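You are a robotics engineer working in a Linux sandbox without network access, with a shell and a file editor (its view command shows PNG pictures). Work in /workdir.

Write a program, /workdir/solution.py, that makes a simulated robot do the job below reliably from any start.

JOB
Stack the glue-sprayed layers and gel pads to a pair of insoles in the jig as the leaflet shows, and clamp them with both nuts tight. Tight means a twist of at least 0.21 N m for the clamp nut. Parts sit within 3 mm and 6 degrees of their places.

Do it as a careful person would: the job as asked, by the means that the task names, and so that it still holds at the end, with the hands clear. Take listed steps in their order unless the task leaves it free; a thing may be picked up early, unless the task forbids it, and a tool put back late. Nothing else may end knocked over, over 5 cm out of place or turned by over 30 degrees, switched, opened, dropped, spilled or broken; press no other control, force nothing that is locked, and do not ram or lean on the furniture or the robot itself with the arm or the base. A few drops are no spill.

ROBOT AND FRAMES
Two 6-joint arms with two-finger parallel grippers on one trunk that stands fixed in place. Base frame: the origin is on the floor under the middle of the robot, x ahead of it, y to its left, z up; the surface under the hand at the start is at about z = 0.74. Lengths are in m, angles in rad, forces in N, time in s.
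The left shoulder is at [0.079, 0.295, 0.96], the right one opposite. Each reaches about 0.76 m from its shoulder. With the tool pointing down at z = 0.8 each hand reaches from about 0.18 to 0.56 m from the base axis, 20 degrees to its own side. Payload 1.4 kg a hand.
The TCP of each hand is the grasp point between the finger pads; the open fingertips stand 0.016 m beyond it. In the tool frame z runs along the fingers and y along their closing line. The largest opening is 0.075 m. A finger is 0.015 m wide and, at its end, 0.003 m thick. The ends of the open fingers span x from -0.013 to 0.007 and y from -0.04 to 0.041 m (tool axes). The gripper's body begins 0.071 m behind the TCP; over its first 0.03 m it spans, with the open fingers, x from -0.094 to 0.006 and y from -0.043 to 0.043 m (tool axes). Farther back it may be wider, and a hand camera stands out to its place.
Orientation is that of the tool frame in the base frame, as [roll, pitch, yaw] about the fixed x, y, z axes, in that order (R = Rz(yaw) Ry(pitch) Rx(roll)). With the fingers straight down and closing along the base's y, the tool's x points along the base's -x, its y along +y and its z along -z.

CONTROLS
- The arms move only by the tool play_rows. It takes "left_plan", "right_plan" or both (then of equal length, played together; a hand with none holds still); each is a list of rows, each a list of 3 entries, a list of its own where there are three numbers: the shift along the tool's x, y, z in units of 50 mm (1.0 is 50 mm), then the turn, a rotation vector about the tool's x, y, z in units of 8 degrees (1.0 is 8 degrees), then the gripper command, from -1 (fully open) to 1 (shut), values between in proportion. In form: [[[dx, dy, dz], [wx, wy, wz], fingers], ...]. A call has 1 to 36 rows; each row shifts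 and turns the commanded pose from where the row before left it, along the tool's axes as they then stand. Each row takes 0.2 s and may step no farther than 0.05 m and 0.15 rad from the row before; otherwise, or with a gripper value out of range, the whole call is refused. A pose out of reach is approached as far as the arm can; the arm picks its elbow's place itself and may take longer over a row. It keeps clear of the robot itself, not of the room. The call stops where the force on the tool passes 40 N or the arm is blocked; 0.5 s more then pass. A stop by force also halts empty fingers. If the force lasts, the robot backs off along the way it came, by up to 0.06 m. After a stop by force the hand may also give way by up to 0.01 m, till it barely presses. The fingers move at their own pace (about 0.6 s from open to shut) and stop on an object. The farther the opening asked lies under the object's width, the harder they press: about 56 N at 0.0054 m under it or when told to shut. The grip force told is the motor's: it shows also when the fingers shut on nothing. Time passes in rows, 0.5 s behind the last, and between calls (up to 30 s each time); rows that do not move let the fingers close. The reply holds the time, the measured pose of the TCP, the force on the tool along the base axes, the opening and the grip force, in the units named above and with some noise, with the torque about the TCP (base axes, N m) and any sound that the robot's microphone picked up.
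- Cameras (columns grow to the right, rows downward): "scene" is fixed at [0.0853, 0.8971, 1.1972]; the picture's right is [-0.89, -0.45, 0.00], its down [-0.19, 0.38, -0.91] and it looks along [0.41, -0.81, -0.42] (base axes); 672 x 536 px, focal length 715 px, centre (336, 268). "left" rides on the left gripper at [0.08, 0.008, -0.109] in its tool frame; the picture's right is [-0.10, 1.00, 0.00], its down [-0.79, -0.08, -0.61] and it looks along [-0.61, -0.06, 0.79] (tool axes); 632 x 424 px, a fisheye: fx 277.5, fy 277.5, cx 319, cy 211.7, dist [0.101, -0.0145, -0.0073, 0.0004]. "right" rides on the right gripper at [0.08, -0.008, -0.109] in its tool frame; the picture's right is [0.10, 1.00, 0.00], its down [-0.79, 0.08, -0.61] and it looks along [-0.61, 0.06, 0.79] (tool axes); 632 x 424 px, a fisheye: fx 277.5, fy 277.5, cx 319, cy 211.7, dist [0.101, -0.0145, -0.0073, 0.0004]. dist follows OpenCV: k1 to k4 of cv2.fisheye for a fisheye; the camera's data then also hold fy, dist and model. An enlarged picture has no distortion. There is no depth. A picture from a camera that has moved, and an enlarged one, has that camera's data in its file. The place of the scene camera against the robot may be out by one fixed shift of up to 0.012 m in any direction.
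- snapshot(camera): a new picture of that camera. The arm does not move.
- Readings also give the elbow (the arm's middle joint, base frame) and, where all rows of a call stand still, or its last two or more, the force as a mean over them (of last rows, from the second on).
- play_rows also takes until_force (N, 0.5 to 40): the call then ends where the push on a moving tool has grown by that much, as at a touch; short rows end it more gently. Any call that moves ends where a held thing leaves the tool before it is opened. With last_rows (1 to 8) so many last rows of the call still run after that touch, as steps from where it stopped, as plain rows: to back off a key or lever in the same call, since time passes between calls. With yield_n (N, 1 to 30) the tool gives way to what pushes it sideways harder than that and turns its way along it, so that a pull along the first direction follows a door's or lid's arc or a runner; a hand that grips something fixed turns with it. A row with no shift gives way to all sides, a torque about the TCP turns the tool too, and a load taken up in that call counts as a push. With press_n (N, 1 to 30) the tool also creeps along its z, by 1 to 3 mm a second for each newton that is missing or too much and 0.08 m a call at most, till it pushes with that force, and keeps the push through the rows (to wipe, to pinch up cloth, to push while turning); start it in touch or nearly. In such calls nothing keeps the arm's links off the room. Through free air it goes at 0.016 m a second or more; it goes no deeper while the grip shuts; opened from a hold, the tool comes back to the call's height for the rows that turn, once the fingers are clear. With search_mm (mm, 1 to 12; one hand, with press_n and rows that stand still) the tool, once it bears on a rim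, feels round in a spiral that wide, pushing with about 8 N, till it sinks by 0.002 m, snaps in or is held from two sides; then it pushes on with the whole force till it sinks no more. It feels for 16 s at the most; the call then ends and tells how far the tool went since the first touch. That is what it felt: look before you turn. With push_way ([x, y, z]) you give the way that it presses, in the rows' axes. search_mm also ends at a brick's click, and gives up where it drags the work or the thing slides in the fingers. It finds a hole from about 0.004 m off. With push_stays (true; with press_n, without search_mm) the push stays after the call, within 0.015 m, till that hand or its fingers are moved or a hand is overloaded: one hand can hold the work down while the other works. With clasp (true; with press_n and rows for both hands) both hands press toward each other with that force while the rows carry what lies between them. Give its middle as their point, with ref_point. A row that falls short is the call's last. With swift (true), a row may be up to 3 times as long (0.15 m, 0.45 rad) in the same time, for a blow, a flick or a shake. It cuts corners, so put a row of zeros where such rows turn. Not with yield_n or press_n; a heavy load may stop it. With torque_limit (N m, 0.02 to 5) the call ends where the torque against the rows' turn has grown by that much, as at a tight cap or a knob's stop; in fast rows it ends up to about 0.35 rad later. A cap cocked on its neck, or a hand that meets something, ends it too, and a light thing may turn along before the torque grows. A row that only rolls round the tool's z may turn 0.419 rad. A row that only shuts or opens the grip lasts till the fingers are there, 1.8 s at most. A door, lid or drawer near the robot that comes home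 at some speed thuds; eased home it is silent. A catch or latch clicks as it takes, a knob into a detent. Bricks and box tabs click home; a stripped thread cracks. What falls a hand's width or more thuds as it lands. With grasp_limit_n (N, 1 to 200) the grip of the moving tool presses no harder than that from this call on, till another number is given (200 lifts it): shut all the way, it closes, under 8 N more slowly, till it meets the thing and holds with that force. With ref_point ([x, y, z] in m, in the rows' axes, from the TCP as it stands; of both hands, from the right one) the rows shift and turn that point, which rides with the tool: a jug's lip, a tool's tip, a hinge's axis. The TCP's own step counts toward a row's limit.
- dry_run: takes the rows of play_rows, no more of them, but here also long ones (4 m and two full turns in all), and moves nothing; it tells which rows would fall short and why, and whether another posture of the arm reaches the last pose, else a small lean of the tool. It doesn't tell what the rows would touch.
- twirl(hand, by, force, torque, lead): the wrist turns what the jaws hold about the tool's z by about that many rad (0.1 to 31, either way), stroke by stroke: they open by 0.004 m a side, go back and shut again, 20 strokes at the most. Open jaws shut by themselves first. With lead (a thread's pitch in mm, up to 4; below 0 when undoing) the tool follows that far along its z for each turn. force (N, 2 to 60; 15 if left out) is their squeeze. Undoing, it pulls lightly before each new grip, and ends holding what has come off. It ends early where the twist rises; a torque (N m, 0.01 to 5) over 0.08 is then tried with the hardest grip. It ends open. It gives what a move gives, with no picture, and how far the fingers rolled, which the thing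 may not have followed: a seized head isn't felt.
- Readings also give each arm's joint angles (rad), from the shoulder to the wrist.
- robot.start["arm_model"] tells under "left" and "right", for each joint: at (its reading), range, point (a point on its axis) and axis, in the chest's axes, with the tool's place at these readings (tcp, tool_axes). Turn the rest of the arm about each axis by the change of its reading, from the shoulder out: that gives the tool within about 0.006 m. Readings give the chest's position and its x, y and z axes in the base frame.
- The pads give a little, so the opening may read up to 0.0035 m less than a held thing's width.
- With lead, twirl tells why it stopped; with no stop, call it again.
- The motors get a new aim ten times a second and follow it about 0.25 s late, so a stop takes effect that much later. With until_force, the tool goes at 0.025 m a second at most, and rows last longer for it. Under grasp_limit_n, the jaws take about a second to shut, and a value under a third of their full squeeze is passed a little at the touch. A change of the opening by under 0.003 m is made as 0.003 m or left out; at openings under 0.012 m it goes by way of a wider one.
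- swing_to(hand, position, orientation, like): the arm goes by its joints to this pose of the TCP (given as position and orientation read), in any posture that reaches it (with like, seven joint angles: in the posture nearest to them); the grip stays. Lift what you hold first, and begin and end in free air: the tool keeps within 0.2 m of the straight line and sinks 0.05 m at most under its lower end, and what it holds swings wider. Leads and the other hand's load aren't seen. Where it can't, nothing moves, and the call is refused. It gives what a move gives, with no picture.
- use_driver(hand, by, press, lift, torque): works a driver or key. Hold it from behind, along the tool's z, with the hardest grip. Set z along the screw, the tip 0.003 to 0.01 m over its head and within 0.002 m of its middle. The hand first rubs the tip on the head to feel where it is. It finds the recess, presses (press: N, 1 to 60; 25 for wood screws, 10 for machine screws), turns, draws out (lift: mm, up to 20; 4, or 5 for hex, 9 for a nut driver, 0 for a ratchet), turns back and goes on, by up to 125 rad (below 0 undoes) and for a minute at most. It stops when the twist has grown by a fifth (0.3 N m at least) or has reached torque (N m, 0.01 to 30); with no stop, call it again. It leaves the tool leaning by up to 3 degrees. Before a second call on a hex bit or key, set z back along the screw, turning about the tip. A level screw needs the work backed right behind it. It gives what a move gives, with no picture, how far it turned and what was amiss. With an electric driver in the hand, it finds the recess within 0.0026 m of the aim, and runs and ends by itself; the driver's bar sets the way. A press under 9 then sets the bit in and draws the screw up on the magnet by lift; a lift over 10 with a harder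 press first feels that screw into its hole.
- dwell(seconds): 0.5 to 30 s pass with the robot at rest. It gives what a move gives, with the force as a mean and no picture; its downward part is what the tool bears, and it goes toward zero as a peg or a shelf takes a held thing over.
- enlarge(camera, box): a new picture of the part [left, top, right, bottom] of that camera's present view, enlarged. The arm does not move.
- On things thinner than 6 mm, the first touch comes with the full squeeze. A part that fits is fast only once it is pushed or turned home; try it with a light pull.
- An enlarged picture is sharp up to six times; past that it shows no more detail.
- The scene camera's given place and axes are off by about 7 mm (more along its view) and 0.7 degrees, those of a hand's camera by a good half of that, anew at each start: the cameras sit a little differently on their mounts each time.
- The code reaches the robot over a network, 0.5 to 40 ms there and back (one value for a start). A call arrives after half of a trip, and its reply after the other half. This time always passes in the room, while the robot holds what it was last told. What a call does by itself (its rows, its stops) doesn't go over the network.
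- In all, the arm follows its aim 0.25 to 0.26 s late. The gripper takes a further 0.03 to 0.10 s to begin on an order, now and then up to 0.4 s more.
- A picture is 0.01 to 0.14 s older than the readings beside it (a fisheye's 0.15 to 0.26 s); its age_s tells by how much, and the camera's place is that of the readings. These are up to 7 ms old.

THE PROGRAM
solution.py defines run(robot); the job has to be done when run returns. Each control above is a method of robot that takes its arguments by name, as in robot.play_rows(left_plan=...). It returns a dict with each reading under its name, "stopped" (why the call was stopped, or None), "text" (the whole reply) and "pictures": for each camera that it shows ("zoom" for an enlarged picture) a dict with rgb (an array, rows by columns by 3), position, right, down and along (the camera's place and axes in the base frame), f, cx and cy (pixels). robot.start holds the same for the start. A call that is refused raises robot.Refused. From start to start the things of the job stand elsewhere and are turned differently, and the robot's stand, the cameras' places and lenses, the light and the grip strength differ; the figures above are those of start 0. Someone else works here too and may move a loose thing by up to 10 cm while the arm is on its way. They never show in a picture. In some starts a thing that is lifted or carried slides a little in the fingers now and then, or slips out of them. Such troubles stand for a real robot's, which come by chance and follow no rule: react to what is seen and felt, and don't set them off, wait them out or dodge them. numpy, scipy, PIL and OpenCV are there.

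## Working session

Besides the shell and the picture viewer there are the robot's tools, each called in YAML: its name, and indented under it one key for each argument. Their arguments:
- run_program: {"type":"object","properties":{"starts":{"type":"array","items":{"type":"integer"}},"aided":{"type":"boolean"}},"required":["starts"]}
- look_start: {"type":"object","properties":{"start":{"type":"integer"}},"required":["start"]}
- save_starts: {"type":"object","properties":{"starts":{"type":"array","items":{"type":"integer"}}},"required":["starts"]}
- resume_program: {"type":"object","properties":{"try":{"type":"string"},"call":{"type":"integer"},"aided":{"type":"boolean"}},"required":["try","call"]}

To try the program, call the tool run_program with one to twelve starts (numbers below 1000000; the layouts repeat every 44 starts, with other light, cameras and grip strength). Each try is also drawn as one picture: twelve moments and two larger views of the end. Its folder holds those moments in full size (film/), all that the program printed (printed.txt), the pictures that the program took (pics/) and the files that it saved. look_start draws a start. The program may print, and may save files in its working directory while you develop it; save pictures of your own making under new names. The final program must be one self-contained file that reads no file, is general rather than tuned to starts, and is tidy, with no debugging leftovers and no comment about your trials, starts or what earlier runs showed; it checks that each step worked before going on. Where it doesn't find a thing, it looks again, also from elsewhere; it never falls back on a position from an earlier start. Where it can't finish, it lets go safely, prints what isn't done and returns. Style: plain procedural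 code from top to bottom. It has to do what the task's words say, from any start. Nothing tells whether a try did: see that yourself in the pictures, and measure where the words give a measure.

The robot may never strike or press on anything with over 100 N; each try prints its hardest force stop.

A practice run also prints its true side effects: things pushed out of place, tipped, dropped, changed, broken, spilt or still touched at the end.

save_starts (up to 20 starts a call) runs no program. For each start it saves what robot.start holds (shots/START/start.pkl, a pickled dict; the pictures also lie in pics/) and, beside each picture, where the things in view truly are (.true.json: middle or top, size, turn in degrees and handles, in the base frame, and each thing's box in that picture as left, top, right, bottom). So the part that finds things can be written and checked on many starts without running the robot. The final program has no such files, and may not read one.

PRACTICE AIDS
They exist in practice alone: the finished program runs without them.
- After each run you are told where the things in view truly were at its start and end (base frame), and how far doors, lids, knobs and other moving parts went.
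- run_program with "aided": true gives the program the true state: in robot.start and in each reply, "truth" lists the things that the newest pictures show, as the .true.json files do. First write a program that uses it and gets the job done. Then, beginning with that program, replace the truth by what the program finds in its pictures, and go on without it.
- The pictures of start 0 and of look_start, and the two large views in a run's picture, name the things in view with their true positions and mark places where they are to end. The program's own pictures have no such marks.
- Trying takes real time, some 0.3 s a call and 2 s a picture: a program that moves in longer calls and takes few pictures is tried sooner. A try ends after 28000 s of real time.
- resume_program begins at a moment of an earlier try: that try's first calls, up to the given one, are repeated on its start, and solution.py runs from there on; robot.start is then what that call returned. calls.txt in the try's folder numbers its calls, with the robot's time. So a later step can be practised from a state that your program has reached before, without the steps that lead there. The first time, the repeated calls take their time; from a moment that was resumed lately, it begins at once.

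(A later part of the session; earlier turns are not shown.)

```bash
cd /workdir && cat src/edges.py src/arm.py
```

```text
# ---------------------------------------------------------------- model edges and what hides them

def model_edges(thing, eye):
    """Edge samples of a thing that face the eye, in its own frame.

    Rows hold the point, the edge's direction, the way (m along z) to the twin rim, 1 for a printed line,
    and how blunt the edge is (m).
    """
    eye = apply(inverse(thing["pose"]), eye)
    rows = []

    def add(points, along, blunt, twin=0.0, printed=0.0):
        rows.append(np.column_stack([points, along, np.tile([twin, printed, blunt], (len(points), 1))]))

    for part in thing["shape"]["slabs"]:
        points, along, (z0, z1) = part["points"], part["along"], part["z"]
        facing = np.cross(eye - points, along)[:, 2] > 0
        for z, other in ((z1, z0), (z0, z1)):
            add(points[facing] + [0, 0, z], along[facing], part["blunt"], other - z)
            if (eye[2] - z) * (z - other) > 0:
                add(points[~facing] + [0, 0, z], along[~facing], part["blunt"])
    for x, y, radius, z0, z1 in thing["shape"]["rods"]:
        across = unit(np.array([y - eye[1], eye[0] - x, 0])) * radius
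        axis = np.array([(x, y, z) for z in np.arange(z0 + 2 * MM, z1 - 4 * MM, 3 * MM)])
        add(np.vstack([axis + across, axis - across]), np.tile([0, 0, 1.0], (2 * len(axis), 1)), 0.5 * MM)
    for points, along, printed in thing["shape"]["lines"]:
        add(points, along, 0.1 * MM, printed=printed)
    return np.vstack(rows)


def depth_inside(part, xy):
    """How far (m) points lie within the footprint of a slab."""
    cell = np.round((xy - part["corner"]) * 4 / MM).astype(int)
    rows, columns = part["depth"].shape
    return part["depth"][np.clip(cell[..., 1], 0, rows - 1), np.clip(cell[..., 0], 0, columns - 1)]


def hidden(points, eye, things):
    """Which points lie behind one of the things, seen from the eye."""
    out = np.zeros(len(points), bool)
    for thing in things:
        back = inverse(thing["pose"])
        p = apply(back, points)
        way = apply(back, eye) - p
        rise = np.where(np.abs(way[:, 2]) < 1e-6, 1e-6, way[:, 2])
        start = 0.7 * MM / np.linalg.norm(way, axis=1)
        for part in thing["shape"]["slabs"]:
            z0, z1 = part["z"]
            for z in np.linspace(z0, z1, 2 + int((z1 - z0) / (4 * MM))):
                t = (z - p[:, 2]) / rise
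                k = np.flatnonzero((t > start) & (t < 1) & ~out)
                out[k] = depth_inside(part, p[k, :2] + t[k, None] * way[k, :2]) > 0.6 * MM
        for x, y, radius, z0, z1 in thing["shape"]["rods"]:
            to_rod = [x, y] - p[:, :2]
            t = np.sum(to_rod * way[:, :2], 1) / np.maximum(np.sum(way[:, :2] ** 2, 1), 1e-9)
            t = np.clip(t, 0, np.maximum((z1 - p[:, 2]) / rise, 0))
            near = np.linalg.norm(to_rod - t[:, None] * way[:, :2], axis=1) < radius + 0.7 * MM
            out |= near & (t > 0) & (np.linalg.norm(to_rod, axis=1) > radius + 0.1 * MM)
    return out


def in_sight(view, points, things):
    free = sample(view["free"], project(view, points)[None])[0] > 250
    free[free] = ~hidden(points[free], view["pose"][:3, 3], things)
    return free


def visible_edges(view, things, names):
    """The edge samples of the named things that the view can show."""
    edges = [model_edges(things[name], view["pose"][:3, 3]) for name in names]
    points = np.vstack([apply(things[name]["pose"], rows[:, :3]) for name, rows in zip(names, edges)])
    seen = np.split(in_sight(view, points, things.values()), np.cumsum([len(rows) for rows in edges])[:-1])
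    return {name: rows[keep] for name, rows, keep in zip(names, edges, seen)}


def mask_hand(view, tool, width, margin):
    """Marks the pixels that the fingers and the gripper's body cover, and a margin (px) round them."""
    cover = np.zeros_like(view["free"])
    root = [(9, 27, -61), (9, 24, -72), (0, 10, -120), (0, -40, -120), (5, -40, -66), (-60, 2, -50)]
    corners = np.array(FINGER_FRONT[::-1] + FINGER_END + FINGER_BACK + root) * MM + [0, width / 2, 0]
    outline = np.linspace(corners, np.roll(corners, -1, 0), 6, axis=1).reshape(-1, 3)
    for side in (1, -1):
        pixels = project(view, apply(tool, outline * [1, side, 1]))
        cv2.fillPoly(cover, [np.round(np.clip(pixels, -5000, 5000)).astype(np.int32)], 1)
    view["free"][cv2.dilate(cover, np.ones((2 * margin + 1,) * 2, np.uint8)) > 0] = 0


# ---------------------------------------------------------------- matching edges

def prepare(view):
    """Adds the smoothed picture, its noise level and the mask of usable pixels."""
    view["smooth"] = cv2.GaussianBlur(view["rgb"].astype(np.float32), (0, 0), 0.8)
    rows, columns = view["rgb"].shape[:2]
    view["free"] = np.zeros((rows, columns), np.uint8)
    view["free"][4:-4, 4:-4] = 255
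    if view["dist"] is not None:
        v, u = np.ogrid[:rows, :columns]
        view["free"][np.hypot(u - view["centre"][0], v - view["centre"][1]) > 1.12 * view["f"]] = 0
    slope = np.linalg.norm(view["smooth"][::3, 1::3][:, :columns // 3] - view["smooth"][::3, ::3][:, :columns // 3], axis=2)
    view["noise"] = max(float(np.median(slope)), 0.4)
    return view


def edge_distances(view):
    """For eight edge directions, each pixel's distance to the nearest such edge."""
    if "distances" not in view:
        image = cv2.GaussianBlur(view["smooth"], (0, 0), 0.7)
        gain = 100 / (image.mean(2, keepdims=True) + 40)
        dx, dy = cv2.Sobel(image, cv2.CV_32F, 1, 0) * gain, cv2.Sobel(image, cv2.CV_32F, 0, 1) * gain
        edge = cv2.Canny(dx.astype(np.int16), dy.astype(np.int16), 12, 26, L2gradient=True) > 0
        edge &= view["free"] > 0
        normal = 0.5 * np.arctan2(2 * (dx * dy).sum(2), (dx * dx - dy * dy).sum(2))
        sector = (normal / np.pi * 8 + 4) % 8
        view["distances"] = np.array([
            cv2.distanceTransform((~(edge & (np.abs((sector - k + 4) % 8 - 4) < 1.0))).astype(np.uint8), cv2.DIST_L2, 3)
            for k in range(8)])
    return view["distances"]


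def match_scores(view, points, along, motions, width):
    """How well edge samples (base frame) lie on the picture's edges after each of the rigid motions."""
    T = (inverse(view["pose"]) @ motions).astype(np.float32)
    both = np.vstack([points, points + along * MM]).astype(np.float32)
    here, there = np.split(to_pixels(view, both @ T[:, :3, :3].transpose(0, 2, 1) + T[:, None, :3, 3]), 2, axis=1)
    sector = np.round(np.arctan2(*np.moveaxis(there - here, 2, 0)[::-1]) / np.pi * 8).astype(int) % 8
    rows, columns = view["free"].shape
    u = np.clip(np.round(here[..., 0]), 0, columns - 1).astype(int)
    v = np.clip(np.round(here[..., 1]), 0, rows - 1).astype(int)
    closeness = 1 / (1 + (edge_distances(view)[sector, v, u] / width) ** 2)
    return np.where(view["free"][v, u] > 0, closeness, 0.3).mean(1)


def motions_about(pivot, steps):
    """Rigid motions from steps (shift and turn in the axes of the pivot frame)."""
    M = np.tile(np.eye(4), (len(steps), 1, 1))
    M[:, :3, :3] = Rotation.from_rotvec(steps[:, 3:]).as_matrix()
    M[:, :3, 3] = steps[:, :3]
    return pivot @ M @ inverse(pivot)


def search(views, things, names, pivot, spread, tries=1200):
    """The common rigid motion of the named things, within the spread, that best fits the views."""
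    samples = []
    for view in views:
        edges = visible_edges(view, things, names)
        points = np.vstack([apply(things[name]["pose"], rows[:, :3]) for name, rows in edges.items()])
        along = np.vstack([rows[:, 3:6] @ things[name]["pose"][:3, :3].T for name, rows in edges.items()])
        if len(points) >= 10:
            nearness = 1 / np.linalg.norm(points - view["pose"][:3, 3], axis=1)
            pick = RANDOM.choice(len(points), min(len(points), 260), replace=False, p=nearness / nearness.sum())
            samples.append((view, points[pick], along[pick]))
    if not samples:
        return np.eye(4), 0.0
    spread = np.asarray(spread, float)
    steps = np.vstack([np.zeros(6), RANDOM.uniform(-1, 1, (tries, 6)) * spread])
    scatter = 1.3 * tries ** (-1 / np.count_nonzero(spread))
    for width, keep in ((8, 40), (6, 25), (4, 15), (3, 8), (2, 5), (1.5, 3), (1.5, 1)):
        motions = motions_about(pivot, steps)
        scores = np.concatenate([
            np.average([match_scores(*s, some, width) for s in samples], 0, [len(s[1]) for s in samples])
            for some in np.array_split(motions, 1 + len(motions) // 250)])
        best = steps[np.argsort(-scores)[:keep]]
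        noise = RANDOM.normal(size=(400, 6)) * RANDOM.uniform(0.2, 1, (400, 1))
        steps = np.vstack([best, best[np.arange(400) % keep] + noise * spread * scatter])
        scatter *= 0.65
    return motions_about(pivot, best)[0], float(scores.max())


def find_edges(view, pixels, normals, line_width, reach):
    """Offset (px) along each normal to the likeliest edge or printed line (width > 0), and whether there is one."""
    steps = np.arange(-reach - 5, reach + 5.1, 0.5)
    line = pixels[:, None] + steps[:, None] * normals[:, None]
    sideways = normals[:, None, ::-1] * [1.2, -1.2]
    profile = sum(sample(view["smooth"], line + k * sideways) for k in (-1, 0, 1)) / 3
    middle = np.arange(8, len(steps) - 8)
    slope = np.linalg.norm(profile[:, middle + 1] - profile[:, middle - 1], axis=2)
    grey, flank = profile.mean(2), np.clip(np.round(1.3 * line_width), 3, 8).astype(int)[:, None]
    trough = np.minimum(*[np.take_along_axis(grey, middle + k * flank, 1) for k in (-1, 1)]) - grey[:, middle]
    strength = np.where(line_width[:, None] > 0, 2 * trough, slope)
    strength = (strength[:, :-2] + 2 * strength[:, 1:-1] + strength[:, 2:]) / 4
    before, here, after = strength[:, :-2], strength[:, 1:-1], strength[:, 2:]
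    peak = (here > before) & (here >= after) & (here > 0.8 + 1.5 * view["noise"])
    score = np.where(peak, np.sqrt(np.abs(here)) / (1 + (steps[10:-10] / (0.6 * reach)) ** 2), 0)
    k = np.arange(len(pixels)), score.argmax(1)
    shift = 0.25 * (after[k] - before[k]) / np.maximum(2 * here[k] - before[k] - after[k], 1e-6)
    return steps[10:-10][k[1]] + np.clip(shift, -0.5, 0.5), score[k] > 0


def measure(view, pose, rows, reach):
    """Matches edge samples of a thing at a pose.

    Returns their points, the gradient of the offset by a point's shift, the offsets (NaN: no edge) and their spread.
    """
    points = apply(pose, rows[:, :3])
    pixels = project(view, points)
    gradient = (project(view, points[:, None] + 1e-5 * np.eye(3)) - pixels[:, None]) / 1e-5
    normals = unit(np.einsum("nk,nkj->nj", rows[:, 3:6] @ pose[:3, :3].T, gradient))[:, ::-1] * [1, -1]
    gradient = np.einsum("nkj,nj->nk", gradient, normals)
    scale = np.linalg.norm(gradient, axis=1)
    line_width = rows[:, 7] * 0.8 * MM * np.linalg.norm(np.cross(gradient, pose[:3, 2]), axis=1)
    offset, found = find_edges(view, pixels, normals, line_width, reach)
    twin = gradient @ pose[:3, 2] * rows[:, 6]
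    twin = np.where(np.abs(twin) < 3.5, twin, 0)
    spread = np.sqrt(0.25 + (0.6 * twin) ** 2 + (scale * rows[:, 8]) ** 2)
    return points, gradient, np.where(found, offset - twin / 2, np.nan), spread


# ---------------------------------------------------------------- where the arms truly are

ARMS = {}
THINGS = {}
TRAIL = np.array([8.2, 26.2, 14.0, 12.3, 12.3, 11.4]) * 1e-3
DROOP = np.array([0.4, -2.7, -3.6, 0.5, 0.0, -0.6]) * 1e-3
WIND_UP = np.array([0.1, 0.045, 0.01, 0.08, 0.17, 0.1])
BACKLASH = np.array([2.8, 0, 0, 0, 0, 0]) * 1e-3
WRIST_SAG = 0.012
# Errors of an arm: joint offsets, its mounting against the table, the camera's mounting on the hand.
ERROR_SPREAD = np.r_[[0.01, 0.015, 0.015, 0.035, 0.035, 0.025], [0.02, 0.02, 0.005, 0.01, 0.02, 0.05],
                     [0.004] * 3, [0.006] * 3]


class Unfinished(Exception):
    """A step that can't be completed."""


def new_arm(start, hand):
    q = read_joints(start, hand)
    return {"joints": q, "command": q, "width": 0.075, "opening": 0.075,
            "errors": np.zeros(18), "rest": np.eye(4), "sightings": [], "fingers": (np.zeros(6), np.zeros((6, 6))),
            "mount": inverse(forward(hand, q)[0]) @ make_view(start["pictures"][hand])["pose"], "holds": None}


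def sag(q):
    return -WRIST_SAG * np.array([0, 0, 0, np.sin(q[1:4].sum()), np.sin(q[4]), 0])


def link_angles(hand):
    """The read joint angles, corrected for what gives between the motors and the links."""
    q = ARMS[hand]["joints"]
    lag = ARMS[hand]["command"] - q
    return q + sag(q) - WIND_UP * lag - BACKLASH * np.tanh(lag / 0.003)


def arm_stand(hand):
    return displaced(frame(ARM_BASE[hand]), ARMS[hand]["errors"][6:12]) @ frame(-ARM_BASE[hand])


def camera_mount(hand):
    return displaced(ARMS[hand]["mount"], ARMS[hand]["errors"][12:])


def modelled_tool(hand, angles):
    return arm_stand(hand) @ forward(hand, angles + ARMS[hand]["errors"][:6])[0]


def tool_pose(hand):
    return ARMS[hand]["rest"] @ modelled_tool(hand, link_angles(hand))


def joints_for(hand, pose, margin=0.05):
    """The joint readings at which the tool truly stands at the pose, or None."""
    q = solve_arm(hand, inverse(ARMS[hand]["rest"] @ arm_stand(hand)) @ pose, margin)
    if q is None:
        return None
    q = q - ARMS[hand]["errors"][:6] - sag(q)
    return q if np.all(q > JOINT_LOW + margin) and np.all(q < JOINT_HIGH - margin) else None


def calibrate(hand):
    """Fits the arm's errors to the camera poses that its pictures have shown."""
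    arm = ARMS[hand]
    seen_mount, sureness = arm["fingers"]
    noise = np.array([0.4 * MM] * 3 + [0.0012] * 3)
    for scale in (1000, 30, 5, 3):
        H, g = np.diag(ERROR_SPREAD ** -2), -arm["errors"] / ERROR_SPREAD ** 2
        H[12:, 12:] += sureness
        g[12:] += sureness @ (seen_mount - arm["errors"][12:])
        for angles, seen in arm["sightings"]:
            tool, J = forward(hand, angles + arm["errors"][:6])
            tool = arm_stand(hand) @ tool
            camera = tool @ camera_mount(hand)
            A = np.hstack([lever(camera[:3, 3] - tool[:3, 3]) @ J, lever(camera[:3, 3] - ARM_BASE[hand]),
                           np.kron(np.eye(2), tool[:3, :3])]) / noise[:, None]
            miss = difference(seen, camera) / noise
            weight = 1 / (1 + np.mean(miss ** 2) / scale ** 2)
            H += weight * A.T @ A
            g += weight * A.T @ miss
        arm["errors"] = arm["errors"] + np.linalg.solve(H, g)
    arm["rest"] = np.eye(4)


# ---------------------------------------------------------------- moving

def carried_by(name):
    """The thing and all that rests on it."""
    return [name] + [n for other in THINGS if THINGS[other]["on"] == name for n in carried_by(other)]


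def shift_thing(name, motion):
    for each in carried_by(name):
        THINGS[each]["pose"] = motion @ THINGS[each]["pose"]


def note_joints(hand, q):
    arm = ARMS[hand]
    arm["joints"] = q
    if arm["holds"]:
        THINGS[arm["holds"]]["pose"] = tool_pose(hand) @ arm["grip"]


def note_reply(reply):
    for hand in HANDS:
        ARMS[hand]["width"] = reply[hand + "_gripper_width"]
        note_joints(hand, read_joints(reply, hand))
    return reply


def rows_between(hand, a, b, pace):
    """Joint commands from a to b, at most pace (m) apart at the tool."""
    for count in range(1, 400):
        commands = np.linspace(a, b, count + 1)
        poses = [forward(hand, q)[0] for q in commands]
        steps = np.array([difference(B, A) for A, B in zip(poses, poses[1:])])
        shift, turning = np.linalg.norm(steps[:, :3], axis=1).max(), np.linalg.norm(steps[:, 3:], axis=1).max()
        if shift < min(pace, 0.048) and turning < min(8 * pace, 0.145):
            break
    return list(commands[1:])


def trail(q):
    """How far friction keeps each joint behind its command; it grows with the weight that the joint bears."""
    reach = 0.264 * np.sin(q[1]) + 0.2 * np.cos(q[1] + q[2] - 0.24) - 0.055 * np.sin(q[1:4].sum())
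    return TRAIL + [0, 0.056 * (reach - 0.39), 0, 0.01 * (abs(np.sin(q[1:4].sum())) - 0.26), 0, 0]


def plan(hand, stops):
    """Joint commands through the stops, (pose, m per row) each, that lead every joint by its friction."""
    here, way, commands = link_angles(hand), np.zeros(6), [ARMS[hand]["command"]]
    if any(np.linalg.norm((pose - tool_pose(hand))[:3, 3]) > 0.1 for pose, _ in stops):
        ARMS[hand]["rest"] = np.eye(4)
    for pose, pace in stops:
        goal = joints_for(hand, pose, 0.025)
        if goal is None:
            raise Unfinished(f"the {hand} hand doesn't reach {np.round(pose[:3, 3], 3)}")
        way = np.where(np.abs(goal - here) < 0.0015, way, np.sign(goal - here))
        for q in ([here] if pace < 0.015 else []) + rows_between(hand, here, goal, pace):
            commands += rows_between(hand, commands[-1], q + DROOP + way * trail(q), 0.048)
        here = goal
    return commands[1:]


def play(robot, commands, **options):
    """Plays joint commands for one hand or both."""
    count = max(len(each) for each in commands.values())
    plans = {}
    for hand, each in commands.items():
        poses = [forward(hand, q)[0] for q in [ARMS[hand]["command"], *each] + each[-1:] * (count - len(each))]
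        steps = [inverse(A) @ B for A, B in zip(poses, poses[1:])]
        fingers = float(np.clip(1 - ARMS[hand]["opening"] / 0.0375, -1, 1))
        plans[hand] = [[(T[:3, 3] / 0.05).round(9).tolist(), (turn_vector(T[:3, :3]) / (8 * DEG)).round(9).tolist(),
                        fingers] for T in steps]
        ARMS[hand]["command"] = each[-1]
    for first in range(0, count, 36):
        reply = robot.play_rows(**{hand + "_plan": rows[first:first + 36] for hand, rows in plans.items()}, **options)
        if reply["stopped"]:
            print("stopped", reply["stopped"])
            break
    return note_reply(reply)


def move_hands(robot, ways, **options):
    return play(robot, {hand: plan(hand, stops) for hand, stops in ways.items()}, **options)


def move(robot, hand, *stops, **options):
    return move_hands(robot, {hand: stops}, **options)


def set_fingers(robot, hand, opening, rows=1, **options):
    """Moves the fingers while the arm rests on its friction."""
    ARMS[hand]["opening"] = opening
    at_rest = rows_between(hand, ARMS[hand]["command"], link_angles(hand) + DROOP, 0.048)
    return play(robot, {hand: at_rest + at_rest[-1:] * rows}, **options)


def swing(robot, hand, q):
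    """Sets the arm's command anew, by its joints."""
    T = forward(hand, q)[0]
    ARMS[hand]["command"] = q
    return note_reply(robot.swing_to(hand=hand, position=T[:3, 3].tolist(),
                                     orientation=Rotation.from_matrix(T[:3, :3]).as_euler("xyz").tolist()))
```

```bash
cd /workdir && cat src/look.py src/survey.py src/handle.py devlog.py dev.py sv.py build.py; cat /tmp/t.py
```

```text
# ---------------------------------------------------------------- fitting things to pictures

def lying(shift, turning):
    """The spread of a pose that lies flat."""
    return np.array([shift, shift, 1e-6, 1e-6, 1e-6, turning])


def loose(shift, turning):
    return np.array([shift] * 3 + [turning] * 3)


def fit(views, things, names, free, camera, reaches=(5, 3)):
    """Adjusts the views' common camera and the free things, within their spreads, to the named things' edges.

    Returns for each thing how many of its edge samples are in sight and the share of them that is matched,
    and the information matrix of the camera's pose.
    """
    spread = np.concatenate([camera, *free.values()])
    total = np.zeros(len(spread))
    held = [name for name in things if things[name]["on"] == views[0].get("hand", "")]
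    groups = {name: carried_by(name) for name in free}
    for turn_number, reach in enumerate(reaches):
        if turn_number % 2 == 0:
            edges = [(view, name, rows) for view in views
                     for name, rows in visible_edges(view, things, names).items() if len(rows)]
        if not edges:
            return {name: (0, 0.0) for name in names}, np.zeros((6, 6))
        eye = views[0]["pose"]
        blocks, offsets = [], []
        for view, name, rows in edges:
            points, gradient, offset, noise = measure(view, things[name]["pose"], rows, reach)
            movers = [(-1.0 * (name not in held), eye)] + [(name in groups[n], things[n]["pose"]) for n in free]
            blocks.append(np.hstack([sign * np.hstack([gradient, np.cross(points - T[:3, 3], gradient)])
                                     for sign, T in movers]) / noise[:, None])
            offsets.append(np.nan_to_num(offset / noise, nan=1e4))
        A, b, step = np.vstack(blocks), np.concatenate(offsets), np.zeros(len(spread))
        for k in range(7):
            weighted = A.T / (1 + ((b - A @ step) / max(1, reach * 0.65 ** k)) ** 2) ** 2
            step = np.linalg.solve(weighted @ A + np.diag(spread ** -2), weighted @ b - total / spread ** 2)
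        total += step
        for name, own in zip(free, step[6:].reshape(-1, 6)):
            shift_thing(name, displaced(things[name]["pose"], own) @ inverse(things[name]["pose"]))
        motion = displaced(eye, step[:6]) @ inverse(eye)
        for each in views + [things[name] for name in held]:
            each["pose"] = motion @ each["pose"]
    owner = np.concatenate([[name] * len(rows) for _, name, rows in edges])
    matched = np.abs(b - A @ step) < 1.5
    counts = {name: int(np.sum(owner == name)) for name in names}
    return ({name: (count, matched[owner == name].sum() / max(count, 1)) for name, count in counts.items()},
            (weighted @ A)[:6, :6])


def take_view(robot, hand, at=None, size=160, margin=3, wait=0.6):
    """A picture by the hand's camera, with its true pose as far as known; with at, enlarged round that point."""
    arm = ARMS[hand]
    time.sleep(wait)
    if at is None:
        view = make_view(robot.snapshot(camera=hand)["pictures"][hand])
    else:
        wide = {**make_view(robot.start["pictures"][hand]), "pose": tool_pose(hand) @ camera_mount(hand)}
        corner = np.clip(project(wide, at) - size / 2, 0, np.array(wide["rgb"].shape[1::-1]) - size).astype(int)
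        view = make_view(robot.enlarge(camera=hand, box=np.r_[corner, corner + size].tolist())["pictures"]["zoom"])
    read, J = forward(hand, arm["joints"])
    note_joints(hand, arm["joints"] + np.linalg.solve(J, difference(view["pose"] @ inverse(arm["mount"]), read)))
    view.update(hand=hand, pose=tool_pose(hand) @ camera_mount(hand))
    prepare(view)
    if margin:
        mask_hand(view, tool_pose(hand), arm["width"], margin if at is None else 2 * margin)
    return view


def trust_view(view):
    """Takes the tool's place, and that of what it holds, from a fitted view."""
    hand = view["hand"]
    tool = view["pose"] @ inverse(camera_mount(hand))
    ARMS[hand]["rest"] = tool @ inverse(modelled_tool(hand, link_angles(hand)))
    if ARMS[hand]["holds"]:
        ARMS[hand]["grip"] = inverse(tool) @ THINGS[ARMS[hand]["holds"]]["pose"]


def learn_arm(view):
    ARMS[view["hand"]]["sightings"].append((link_angles(view["hand"]), view["pose"]))
    calibrate(view["hand"])


def learn_fingers(robot, hand):
    """Measures how the camera sits on the hand from the outlines of the fingers."""
    arm = ARMS[hand]
    view = take_view(robot, hand, apply(tool_pose(hand), (0, 0, -0.015)), 230, margin=0, wait=0)
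    view["pose"] = camera_mount(hand)
    fingers = {"fingers": {"shape": fingers_shape(arm["width"]), "pose": np.eye(4), "on": None}}
    for spread in (12 * MM, 3 * MM):
        view["pose"] = inverse(search([view], fingers, ["fingers"], np.eye(4), loose(spread, 0))[0]) @ view["pose"]
    seen, sureness = fit([view], fingers, ["fingers"], {}, loose(4 * MM, 0.008), (8, 5, 3, 3))
    LOG('fingers', hand, seen, difference(view["pose"], arm["mount"]) * 1000)
    if seen["fingers"][1] < 0.6:
        return False
    sureness = np.linalg.inv(np.linalg.inv(sureness) + np.diag(loose(0.1 * MM, 0.0005) ** 2))
    before, sure_before = arm["fingers"]
    both = sure_before @ before + sureness @ difference(view["pose"], arm["mount"])
    arm["fingers"] = (np.linalg.solve(sure_before + sureness, both), sure_before + sureness)
    calibrate(hand)
    return True


# ---------------------------------------------------------------- the survey

FAST, EASY, SLOW = 0.04, 0.02, 0.008
STEADY = loose(1.0 * MM, 0.003)


def tool_at(position, heading=0.0, tilt=0.0):
    return frame(position, pointing(heading, tilt))


def add_tray(side):
    """Enters a tray with its parts, in the middle of the region where it is sought."""
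    sign, tray = SIDE[side], side + " tray"
    THINGS[tray] = {"shape": tray_shape(sign), "pose": flat(0.59, 0.31 * sign, TABLE), "on": None}
    for kind in THICK:
        THINGS[f"{side} {kind}"] = {"shape": part_shape(kind, sign), "on": tray,
                                    "pose": THINGS[tray]["pose"] @ tray_place(kind, sign)}


def find_tray(view, side):
    """Finds a tray in a view whose camera is only roughly known, and levels the camera by it."""
    tray, reported = side + " tray", view["pose"]
    for _ in range(4):
        add_tray(side)
        names, view["pose"] = carried_by(tray), reported
        for spread, tries in (([0.17, 0.15, 0.01, 0.04, 0.04, 0.12], 9000), ([0.02, 0.02, 0.02, 0.07, 0.07, 0.06], 1500)):
            pivot = THINGS[tray]["pose"] @ frame((-0.07, 0, 0))
            shift_thing(tray, search([view], THINGS, names, pivot, spread, tries)[0])
        found = THINGS[tray]["pose"]
        level = displaced(reported, np.r_[0, 0, 0, np.cross(found[:3, 2], (0, 0, 1))]) @ inverse(reported) @ found
        motion = flat(*level[:2, 3], TABLE, yaw_of(level)) @ inverse(found)
        shift_thing(tray, motion)
        view["pose"] = motion @ view["pose"]
        seen = fit([view], THINGS, names, {}, loose(0.02, 0.1), (8, 5, 3, 3))[0]
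        LOG('tray', side, seen)
        if sum(count > 15 and share > 0.75 for count, share in seen.values()) >= 5:
            return True
    return False


def find_jig(view, middle):
    """Finds the jig near the middle, whichever way round it stands."""
    THINGS["jig"] = {"shape": jig_shape(), "on": None}
    best = (0, flat(*middle, TABLE))
    for attempt, quarter in enumerate((0, 2, 1, 3, 0, 2, 1, 3)):
        THINGS["jig"]["pose"] = flat(*middle, TABLE, quarter * np.pi / 2)
        for spread, tries in (([0.06, 0.04, 0, 0, 0, 0.15], 1500), ([0.008, 0.008, 0, 0, 0, 0.04], 300)):
            shift_thing("jig", search([view], THINGS, ["jig"], THINGS["jig"]["pose"], spread, tries)[0])
        count, share = fit([view], THINGS, ["jig"], {"jig": lying(0.01, 0.1)}, STEADY / 100)[0]["jig"]
        LOG('jig', quarter, count, share)
        if count > 100 and share > best[0]:
            best = (share, THINGS["jig"]["pose"])
        if best[0] > (0.85 if attempt < 3 else 0.75):
            break
    THINGS["jig"]["pose"] = best[1]
    return best[0] > 0.65


def in_reach(hand, pose):
    """The pose, drawn toward the shoulder as far as is needed to reach it."""
    inward = unit((ARM_BASE[hand] - pose[:3, 3]) * [1, 1, 0])
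    for way in np.arange(0, 0.3, 0.01):
        if joints_for(hand, frame(way * inward) @ pose, 0.07) is not None:
            return frame(way * inward) @ pose
    raise Unfinished(f"the {hand} hand can't get near {np.round(pose[:3, 3], 3)}")


def find_camera(view, names, spread):
    """Finds the camera's true pose from things whose places are known."""
    for share in (1, 0.3):
        motion = search([view], THINGS, names, frame(view["pose"][:3, 3]), spread * share, int(2500 * share))[0]
        view["pose"] = inverse(motion) @ view["pose"]
    seen = fit([view], THINGS, names, {}, spread, (8, 5, 3, 3))[0]
    counts, shares = np.transpose(list(seen.values()))
    LOG('camera', view["hand"], counts.sum(), counts @ shares / max(counts.sum(), 1), difference(view["pose"], tool_pose(view["hand"]) @ camera_mount(view["hand"])) * 1000)
    return counts.sum() > 200 and counts @ shares > 0.6 * counts.sum()


def survey_pose(hand, x, y, z, heading, tilt):
    place = apply(THINGS[hand + " tray"]["pose"], (x, y * SIDE[hand], z))
    return in_reach(hand, tool_at(place, heading * SIDE[hand] * DEG, tilt * DEG))


def survey(robot):
    """Finds the trays and the jig, and calibrates both arms and their cameras against them."""
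    for hand in HANDS:
        ARMS[hand] = new_arm(robot.start, hand)
    for hand in HANDS:
        for x, y in ((0.43, 0.29), (0.47, 0.2), (0.4, 0.38)):
            swing(robot, hand, solve_arm(hand, tool_at((x, y * SIDE[hand], 0.95), 0, 18 * DEG)))
            view = take_view(robot, hand, margin=14)
            if find_tray(view, hand):
                break
        else:
            raise Unfinished(f"the {hand} tray isn't found")
        learn_arm(view)
    move_hands(robot, {hand: [(survey_pose(hand, -0.11, -0.16, 0.15, -30, 20), FAST)] for hand in HANDS})
    jig = None
    for hand in HANDS:
        learn_fingers(robot, hand)
        view, tray = take_view(robot, hand, wait=0), hand + " tray"
        find_camera(view, carried_by(tray), loose(0.012, 0.04))
        if not find_jig(view, THINGS[tray]["pose"][:2, 3] - (0.026, 0.311 * SIDE[hand])):
            raise Unfinished("the jig isn't found")
        if jig is not None:
            motion = jig @ inverse(THINGS["jig"]["pose"])
            shift_thing(tray, motion)
            shift_thing("jig", motion)
            view["pose"] = motion @ view["pose"]
            ARMS[hand]["sightings"] = [(angles, motion @ pose) for angles, pose in ARMS[hand]["sightings"]]
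        jig = THINGS["jig"]["pose"]
        learn_arm(view)
        SHOW(view)
    for number, place in enumerate([(-0.06, -0.13, 0.11, -10, 30), (-0.08, 0.06, 0.13, -75, 10),
                                    (-0.1, -0.02, 0.13, 60, 0), (-0.18, -0.14, 0.14, 0, -5)]):
        for hand in HANDS:
            ARMS[hand]["opening"] = 0.035
        move_hands(robot, {hand: [(survey_pose(hand, *place), FAST)] for hand in HANDS})
        time.sleep(0.6)
        for hand in HANDS:
            if number == 0:
                learn_fingers(robot, hand)
            view = take_view(robot, hand, wait=0)
            if find_camera(view, carried_by(hand + " tray") + ["jig"], loose(0.01, 0.03)):
                learn_arm(view)
            SHOW(view)
    LOG('errors', {hand: ARMS[hand]["errors"] * 1000 for hand in HANDS})


def look(robot, hand, free=None, at=None, size=160, camera=STEADY, wait=0.6):
    """Takes a picture and fits the camera, and the free things within their spreads, to it."""
    view = take_view(robot, hand, at, size, wait=wait)
    near = [name for name in THINGS if np.linalg.norm((THINGS[name]["pose"] - tool_pose(hand))[:2, 3]) < 0.24]
    free = {**({"jig": lying(0.5 * MM, 0.003)} if "jig" in near else {}), **(free or {})}
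    names = list(dict.fromkeys(near + list(free)))
    before = tool_pose(hand)
    view["seen"] = fit([view], THINGS, names, free, camera, (7, 4, 3) if at is None else (16, 9, 5, 3))[0]
    trust_view(view)
    LOG('look', hand, difference(tool_pose(hand), before) * 1000, view["seen"])
    SHOW(view)
    return view


# ---------------------------------------------------------------- picking and placing

TIP = np.array([0, 0, 15.1 * MM])
TIP_HALF = 5.5 * MM
LEVEL = {"board": 14, "foam": 17, "heel": 17, "arch": 17, "ball": 17, "toe": 17, "cover": 22, "block": 25}
WAIST = (-37, -4, 10 * DEG)


def tips_at(place, tilt):
    """The tool pose with the fingertips' middle over the place, their lowest corner level with it."""
    lean = frame((0, 0, TIP_HALF * abs(np.sin(tilt))), pointing(0, tilt))
    return place @ lean @ frame(-TIP)


def seat(kind, side):
    x, y = np.add(NEST, CUT_OUTS.get(kind, (0, 0)))
    return THINGS["jig"]["pose"] @ flat(x * MM, y * SIDE[side] * MM, LEVEL[kind] * MM)


def least_tilt(hand, places):
    for tilt in np.arange(0, 50, 2) * DEG:
        if all(joints_for(hand, raised(tips_at(p, tilt), dz), 0.07) is not None for p in places for dz in (0, 0.07)):
            return tilt
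    return None


def hold(hand, name):
    ARMS[hand].update(holds=name, grip=inverse(tool_pose(hand)) @ THINGS[name]["pose"])
    THINGS[name]["on"] = hand


def let_go(robot, hand, support, opening):
    THINGS[ARMS[hand]["holds"]]["on"] = support
    ARMS[hand]["holds"] = None
    set_fingers(robot, hand, opening)


def pitched(pose, x, angle):
    """The pose with its far end raised by turning it about its own point x."""
    return pose @ frame((x, 0, 0), turn((0, -angle, 0))) @ frame((-x, 0, 0))
import pickle,os,sys
np.set_printoptions(precision=2,suppress=True,linewidth=190)
_T0=time.time()
def _fmt(a):
    if isinstance(a,dict): return ' '.join(f"{k.replace('left ','L').replace('right ','R')}:{_fmt(v)}" for k,v in a.items() if not (isinstance(v,tuple) and len(v)==2 and np.isscalar(v[0]) and v[0]==0))
    if isinstance(a,tuple): return '/'.join(_fmt(x) for x in a)
    if isinstance(a,(float,np.floating)): return '%.2f'%a
    return str(a)
def LOG(*a): print(*[_fmt(x) for x in a],flush=True)
_N={'calls':0,'clock':0}
def overlay(v,names=None,scale=1):
    m=cv2.resize((255*(v['rgb']/255)**0.75).astype('u1'),None,fx=scale,fy=scale,interpolation=cv2.INTER_CUBIC)
    fr=cv2.resize(v['free'],None,fx=scale,fy=scale,interpolation=cv2.INTER_NEAREST);m[fr==0,2]=np.clip(m[fr==0,2].astype(int)+30,0,255)
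    for n,rows in visible_edges(v,THINGS,names or list(THINGS)).items():
        for p in project(v,apply(THINGS[n]['pose'],rows[:,:3])):
            x,y=np.round((p+0.5)*scale-0.5).astype(int);k=1+(scale>1 or v['dist'] is None)
            m[y:y+k,x:x+k]=(0,255,0)
    return m
def _state():
    return ARMS,{n:{k:x for k,x in t.items() if k!='shape'} for n,t in THINGS.items()}
def SHOW(v):
    os.makedirs('st',exist_ok=True)
    pickle.dump((_state(),{k:x for k,x in v.items() if k not in('smooth','distances')}),open('st/v%03d.pkl'%_N['calls'],'wb'))
def CHECK(tag=''):
    os.makedirs('st',exist_ok=True)
    pickle.dump((_state(),None),open('st/c%03d.pkl'%_N['calls'],'wb'));LOG('=== checkpoint',tag,'clock',_N['clock'],'real %.0f cpu %.0f'%(time.time()-_T0,time.process_time()))
def _shape(n):
    if n=='jig': return jig_shape()
    if n=='bar': return bar_shape()
    if 'nut' in n: return nut_shape()
    s,k=n.split();return tray_shape(SIDE[s]) if k=='tray' else part_shape(k,SIDE[s])
def RESTORE(f):
    (a,t),v=pickle.load(open(f,'rb'));ARMS.clear();ARMS.update(a);THINGS.clear()
    for n in t: THINGS[n]={**t[n],'shape':_shape(n)}
    _N['calls']=int(os.path.basename(f)[1:-4])
    if v: fr=v['free'];prepare(v);v['free']=fr
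    return v
def LOG(*a): print('[%d]'%_N['calls'],*[_fmt(x) for x in a],flush=True,file=open('log.txt','a') if '/runs/' in os.getcwd() else sys.stdout)
class Counted:
    def __init__(s,r): s._r=r;s.start=r.start;s.Refused=r.Refused;s.spent={}
    def __getattr__(s,n):
        def f(**k):
            t=time.time();r=getattr(s._r,n)(**k);_N['calls']+=1;_N['clock']=r.get('clock',_N['clock'])
            a=s.spent.setdefault(n,[0,0]);a[0]+=1;a[1]+=time.time()-t
            odd=[l for l in r['text'].split('\n') if not l.startswith(('clock','left_','right_','chest','left joints','right joints'))]
            if odd and n not in('snapshot','enlarge'): LOG('SAID',odd)
            return r
        return f
import json,pickle,glob,sys,os,time
from PIL import Image
_here=os.path.dirname(os.path.abspath(__file__))
for _f in open(_here+'/src/order.txt').read().split():
    exec(compile(open(f'{_here}/src/{_f}.py').read(),f'{_here}/src/{_f}.py','exec'))
exec(open(_here+'/devlog.py').read())
np.set_printoptions(precision=3,suppress=True,linewidth=170)
def loadpic(f):
    d=json.load(open(f.replace('.png','.json')));d['rgb']=np.array(Image.open(f).convert('RGB'));return d
def loadview(f): return make_view(loadpic(f))
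def save(f,m): Image.fromarray(np.clip(m,0,255).astype('u1')).save(f if '/' in f else _here+'/pics/'+f)
def tile(ims,cols):
    h=max(m.shape[0] for m in ims);w=max(m.shape[1] for m in ims)
    M=np.zeros((h*((len(ims)+cols-1)//cols),w*cols,3),'u1')
    for i,m in enumerate(ims):
        if m.ndim==2: m=np.dstack([m]*3)
        M[i//cols*h:i//cols*h+m.shape[0],i%cols*w:i%cols*w+m.shape[1]]=np.clip(m,0,255)
    return M
def ortho(v,T,x0,x1,y0,y1,res,grid=0.01):
    X,Y=np.meshgrid(np.arange(x0,x1,res),np.arange(y1,y0,-res))
    m=np.clip(sample(v['rgb'],project(v,apply(T,np.stack([X,Y,X*0],-1))))*1.3,0,255).astype('u1')
    if grid:
        for x in np.arange(np.ceil(x0/grid),x1/grid):
            for y in np.arange(np.ceil(y0/grid),y1/grid):
                cv2.circle(m,(int(round((x*grid-x0)/res)),int(round((y1-y*grid)/res))),1 if (x%5 or y%5) else 2,(0,255,255) if (x%5 or y%5) else (255,0,0),-1)
    return m
from dev import *
import dev
run=sys.argv[1];run=run if '/' in run else glob.glob('runs/*'+run)[-1]
cols,scale=int(sys.argv[2]),float(sys.argv[3]);ims=[]
for a in sys.argv[4:]:
    raw=a.endswith('r');k=int(a.rstrip('r'))
    v=RESTORE(f'{run}/st/v{k:03d}.pkl');m=cv2.resize((255*(v['rgb']/255)**0.75).astype('u1'),None,fx=scale,fy=scale,interpolation=cv2.INTER_CUBIC) if raw else overlay(v,None,scale)
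    cv2.putText(m,str(k),(5,20),0,0.7,(255,255,0),2);ims.append(m)
save('a.png',tile(ims,cols))
import sys
src=''.join(open(f'/workdir/src/{f}.py').read() for f in open('/workdir/src/order.txt').read().split())
open('/workdir/solution.py','w').write(src+'\n\n'+open('/workdir/devlog.py').read()+''.join(open(f).read() for f in sys.argv[1:]))
compile(open('/workdir/solution.py').read(),'solution.py','exec')
def off(A,B): return difference(A,B)*1000
def layer(robot,h,kind):
    s=SIDE[h]
    n=h+' '+kind;g=flat(WAIST[0]*MM,WAIST[1]*MM*s,-0.0015,WAIST[2]*s)
    tilt=least_tilt(h,[THINGS[n]['pose']@g,seat(kind,h)@frame((0.008,0,0))@g]);LOG(n,'tilt',tilt/DEG)
    G=lambda:tips_at(THINGS[n]['pose']@g,tilt)
    ARMS[h]['opening']=0.060
    move(robot,h,(raised(G(),0.07),FAST),(raised(G(),0.014),EASY));look(robot,h,{n:lying(.002,.02)})
    move(robot,h,(G(),SLOW),(G(),SLOW));LOG('at grip',off(tool_pose(h),G()))
    r=set_fingers(robot,h,0,grasp_limit_n=10);LOG('grip',r[h+'_gripper_width']*1000,r[h+'_grip_force'])
    hold(h,n);g0=ARMS[h]['grip']
    move(robot,h,(raised(G(),0.065),EASY));look(robot,h,{n:loose(.003,.05)});LOG('in hand',off(ARMS[h]['grip'],g0),ARMS[h]['width']*1000)
    S=lambda dx,z,a:pitched(seat(kind,h)@frame((dx*MM,0,(z-LEVEL[kind])*MM)),-0.09,a*DEG)@inverse(ARMS[h]['grip'])
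    for way in ([(S(5,78,0),FAST),(S(5,39,7),EASY)],[(5,28,7),(-2,28,7)],[(-2,27,0),(-1,LEVEL[kind]+2,0)]):
        stops=way if len(way[0])==2 else [(S(*w),SLOW) for w in way]
        move(robot,h,*stops)
        look(robot,h,{n:loose(.001,.02)});LOG('miss',off(tool_pose(h),stops[-1][0]),'seat',off(THINGS[n]['pose'],seat(kind,h)),'in hand',off(ARMS[h]['grip'],g0))
    let_go(robot,h,'jig',0.057);THINGS[n]['pose']=seat(kind,h)
    move(robot,h,(raised(tool_pose(h),0.065),EASY));look(robot,h,{n:loose(.003,.05)});LOG('placed',off(THINGS[n]['pose'],seat(kind,h)))
    T=THINGS[n]['pose'];THINGS[n]['pose']=flat(*T[:2,3],seat(kind,h)[2,3],yaw_of(T))
    CHECK(n)
def pad(robot,h,kind):
    s=SIDE[h];n=h+' '+kind;g=flat(0,0,0.0005);f=h+' foam'
    hole=lambda:THINGS[f]['pose']@flat(CUT_OUTS[kind][0]*MM,CUT_OUTS[kind][1]*MM*s,0)
    tilt=least_tilt(h,[THINGS[n]['pose']@g,pitched(hole(),0,8*DEG)@frame((0.008,0,0))@g]);LOG(n,'tilt',tilt/DEG)
    G=lambda:tips_at(THINGS[n]['pose']@g,tilt)
    ARMS[h]['opening']=(PAD_SIZE[kind][1]+12)*MM
    move(robot,h,(raised(G(),0.07),FAST),(raised(G(),0.012),EASY));look(robot,h,{n:lying(.002,.02)})
    move(robot,h,(G(),SLOW),(G(),SLOW));LOG('at grip',off(tool_pose(h),G()))
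    r=set_fingers(robot,h,0,grasp_limit_n=10);LOG('grip',r[h+'_gripper_width']*1000,r[h+'_grip_force'])
    hold(h,n);g0=ARMS[h]['grip'];g0[1,3]=0
    Z=lambda sp:look(robot,h,{n:sp,**({f:lying(.001,.01)} if np.linalg.norm((tool_pose(h)-hole())[:3,3])<0.1 else {})},at=THINGS[n]['pose'][:3,3],size=200)
    move(robot,h,(raised(G(),0.065),EASY));Z(np.array([.002,.001,.002,.03,.05,.02]));LOG('in hand',off(ARMS[h]['grip'],g0),ARMS[h]['width']*1000)
    S=lambda dx,z,a:pitched(hole()@frame((dx*MM,0,z*MM)),0,a*DEG)@inverse(ARMS[h]['grip'])
    for way in ([(S(3,62,12),FAST),(S(3,13,12),EASY)],[(3,4,12)],[(-2,3.5,12)],[(-2,3.5,4)]):
        stops=way if len(way[0])==2 else [(S(*w),SLOW) for w in way]
        move(robot,h,*stops)
        Z(loose(.001,.03));LOG('miss',off(tool_pose(h),stops[-1][0]),'hole',off(THINGS[n]['pose'],hole()),'in hand',off(ARMS[h]['grip'],g0))
    let_go(robot,h,f,(PAD_SIZE[kind][1]+7)*MM);THINGS[n]['pose']=raised(hole(),0.001)
    move(robot,h,(raised(tool_pose(h),0.02),EASY));Z(loose(.002,.1));LOG('placed',off(THINGS[n]['pose'],hole()),'foam',off(THINGS[f]['pose'],seat('foam',h)))
    move(robot,h,(raised(tool_pose(h),0.04),FAST))
    CHECK(n)
def run(robot):
    robot=Counted(robot)
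    survey(robot);CHECK('survey')
    h='left'
    move(robot,'right',(tool_at((0.35,-0.3,0.9)),FAST))
    for kind in ('board','foam'): layer(robot,h,kind)
    for kind in ('heel','arch','ball','toe'): pad(robot,h,kind)
    LOG(robot.spent)
```

```bash
cd /workdir && ls runs runs/011_start13 && cut -c1-260 runs/011_start13/log.txt | grep -v '] look' | sed -n 14,80p
```

```text
runs:
002_start1
003_start0
005_start3
006_start4
007_start10
007_start4
008_start4
009_start13
009_start15
009_start4
010_start1
010_start13
010_start17
010_start4
011_start13
011_start15

runs/011_start13:
calls.txt
film
film.png
log.txt
pics
printed.txt
solution.py
st
[13] fingers right fingers:144/0.94 [ -0.17   0.72  -6.5    2.21  -3.27 -14.4 ]
[14] camera right 1654.00 0.86 [ 0.61 -0.03  0.15  1.73 -0.08  1.8 ]
[16] camera left 1783.00 0.87 [-1.51 -0.03 -1.08 -3.82  4.49 -0.79]
[17] camera right 1665.00 0.81 [-0.33 -0.04 -0.57  1.29  4.12  1.55]
[19] camera left 1484.00 0.95 [-0.04  0.5  -0.08  0.35 -0.17 -2.62]
[20] camera right 1479.00 0.95 [ 0.94 -0.27  0.23  0.    4.   -0.59]
[22] camera left 1951.00 0.93 [ 0.79 -0.35 -0.17 -0.87 -1.25 -0.87]
[23] camera right 1828.00 0.89 [ 0.9   0.7   0.02 -0.22  2.29  0.65]
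[23] errors left:[ -0.35   1.16   3.73 -28.19  16.71  10.23   1.55   9.38  -1.84   0.94  -6.94 -22.98   5.26   3.81  -0.37  -2.38  -4.38  -3.91] right:[ -0.56   6.47  -3.63  21.1   29.8   31.24  -1.97  11.85  -5.96  -0.81 -14.36 -29.83  -0.31   0.89  -6.38   2
[23] === checkpoint survey clock 26.20 real 38 cpu 10
[24] left board tilt 2.00
[27] at grip [ 0.13  0.49 -0.27  1.02  6.71  6.84]
[28] grip 48.40 7.70
[30] in hand [ 0.29 -1.09 -0.35  6.93  4.24  6.04] 48.40
[32] miss [-0.64  0.34 -0.22  5.41  4.5   0.09] seat [   3.6     0.11   35.29    7.05 -118.86    2.08] in hand [ 0.35 -0.95 -0.06  2.96  2.38  4.21]
[34] miss [ 0.57  0.9   0.22 -2.67  1.97  3.66] seat [  -2.04    1.34   24.98   -7.28 -113.19    8.86] in hand [ 0.13 -0.76  0.1   3.74  9.64 -1.59]
[36] miss [-0.67  0.8   0.42 -2.59 -0.11 -7.42] seat [ -1.34   1.1    3.52   4.36 -27.95   6.91] in hand [ -0.3   -0.28  -0.99   0.66 -18.89 -16.44]
[39] placed [-1.95  0.67  0.61 19.16  4.53  1.23]
[39] === checkpoint left board clock 46.90 real 58 cpu 10
[39] left foam tilt 2.00
[42] at grip [ 0.35  1.29 -0.69 -0.55  3.7   1.85]
[43] grip 48.40 6.60
[45] in hand [-0.65 -0.18  0.35  1.74 -0.88  0.33] 48.40
[47] miss [ 0.67 -0.08 -1.94  1.8   9.9  -0.12] seat [   5.4    -0.24   30.53    1.41 -113.31   -1.65] in hand [-0.73 -0.17  0.48 -0.02 -2.23  0.43]
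[49] miss [ 1.94  1.41 -0.9   1.62 -5.69  4.91] seat [  -0.74    1.78   21.2    -1.2  -124.31    8.02] in hand [-0.84 -0.06  0.6  -0.01  1.38 -2.76]
[51] miss [  6.96  -4.82   7.04 -24.96 -30.57  -6.46] seat [  5.93  -5.08   9.6   -2.38 -67.48   4.48] in hand [ -0.88   0.08   1.12 -17.29 -38.61 -10.97]
[54] placed [ -2.2   -1.51   3.25  -3.7  -40.38 -25.06]
[54] === checkpoint left foam clock 66.10 real 78 cpu 11
[54] left heel tilt 0.00
[57] at grip [-1.36  1.07 -1.1   0.03  3.74  3.07]
[58] grip 27.30 14.70
[60] in hand [ -0.14  -0.1    0.06 -12.34  -6.88  -1.63] 26.90
[62] miss [-4.49 -2.95 -2.03  5.71  7.36 -9.86] hole [  -0.28   -3.26   11.12  -13.71 -198.52  -10.06] in hand [ 0.   -0.08 -0.16 -3.01 -4.02 -2.02]
[64] miss [-2.3  -2.39  4.33 -2.    6.29 -3.36] hole [  -0.97   -2.89    8.4   -10.13 -204.63    8.62] in hand [ 0.05 -0.05 -0.26 -5.76 -5.66 -1.51]
[66] miss [ 1.11 -2.37  5.04 -6.85 -9.44 -8.8 ] hole [  -0.88   -2.09    8.49  -19.98 -219.16   -6.34] in hand [-0.02 -0.08 -0.15 -5.54 -6.36 -4.13]
[68] miss [  2.58  -1.75   4.83 -15.18 -10.9   -8.43] hole [  0.4   -1.86   8.52 -15.09 -79.04 -23.91] in hand [ 0.09 -0.06 -0.33 -9.03 -4.49 -7.78]
[71] placed [   1.79    0.02    2.31  -31.37 -206.1   -15.  ] foam [ -2.95  -0.53   0.     0.     0.   -16.76]
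[72] === checkpoint left heel clock 88.60 real 103 cpu 11
[72] left arch tilt 0.00
[75] at grip [-1.55  0.75  0.01 -1.42  3.57 -0.35]
[76] grip 17.20 0.10
[78] in hand [-0.66 -0.45 -0.11 58.07 -3.24 17.53] 15.60
[80] miss [ -6.83  -3.35   0.26  21.25  19.71 -14.27] hole [  -3.75   -4.11   13.56  -26.5  -184.75  -19.25] in hand [-0.34 -0.51 -0.56 97.4   0.26 14.04]
[82] miss [ -6.36  -3.67   9.66 -17.93  25.65  -9.41] hole [  -3.7    -4.19   13.58  -35.14 -181.47   -0.45] in hand [ -0.3   -0.53  -0.63 106.68   2.14  11.89]
[84] miss [ -1.74  -4.16  10.32 -13.74   3.76  -1.85] hole [  -4.56   -4.16   13.94  -25.1  -204.95   -8.12] in hand [ -0.22  -0.55  -0.8  111.08   2.54  14.28]
[86] miss [  1.76  -8.    11.34 -28.32 -15.44  -9.51] hole [  0.66  -7.74  14.99 -26.61 -84.07 -13.35] in hand [ -0.09  -0.48  -0.94 107.11   4.    11.68]
[89] placed [  1.4   -3.56   1.64 -28.69  -5.59  19.53] foam [-3.86 -0.15 -0.    0.    0.   -0.23]
```

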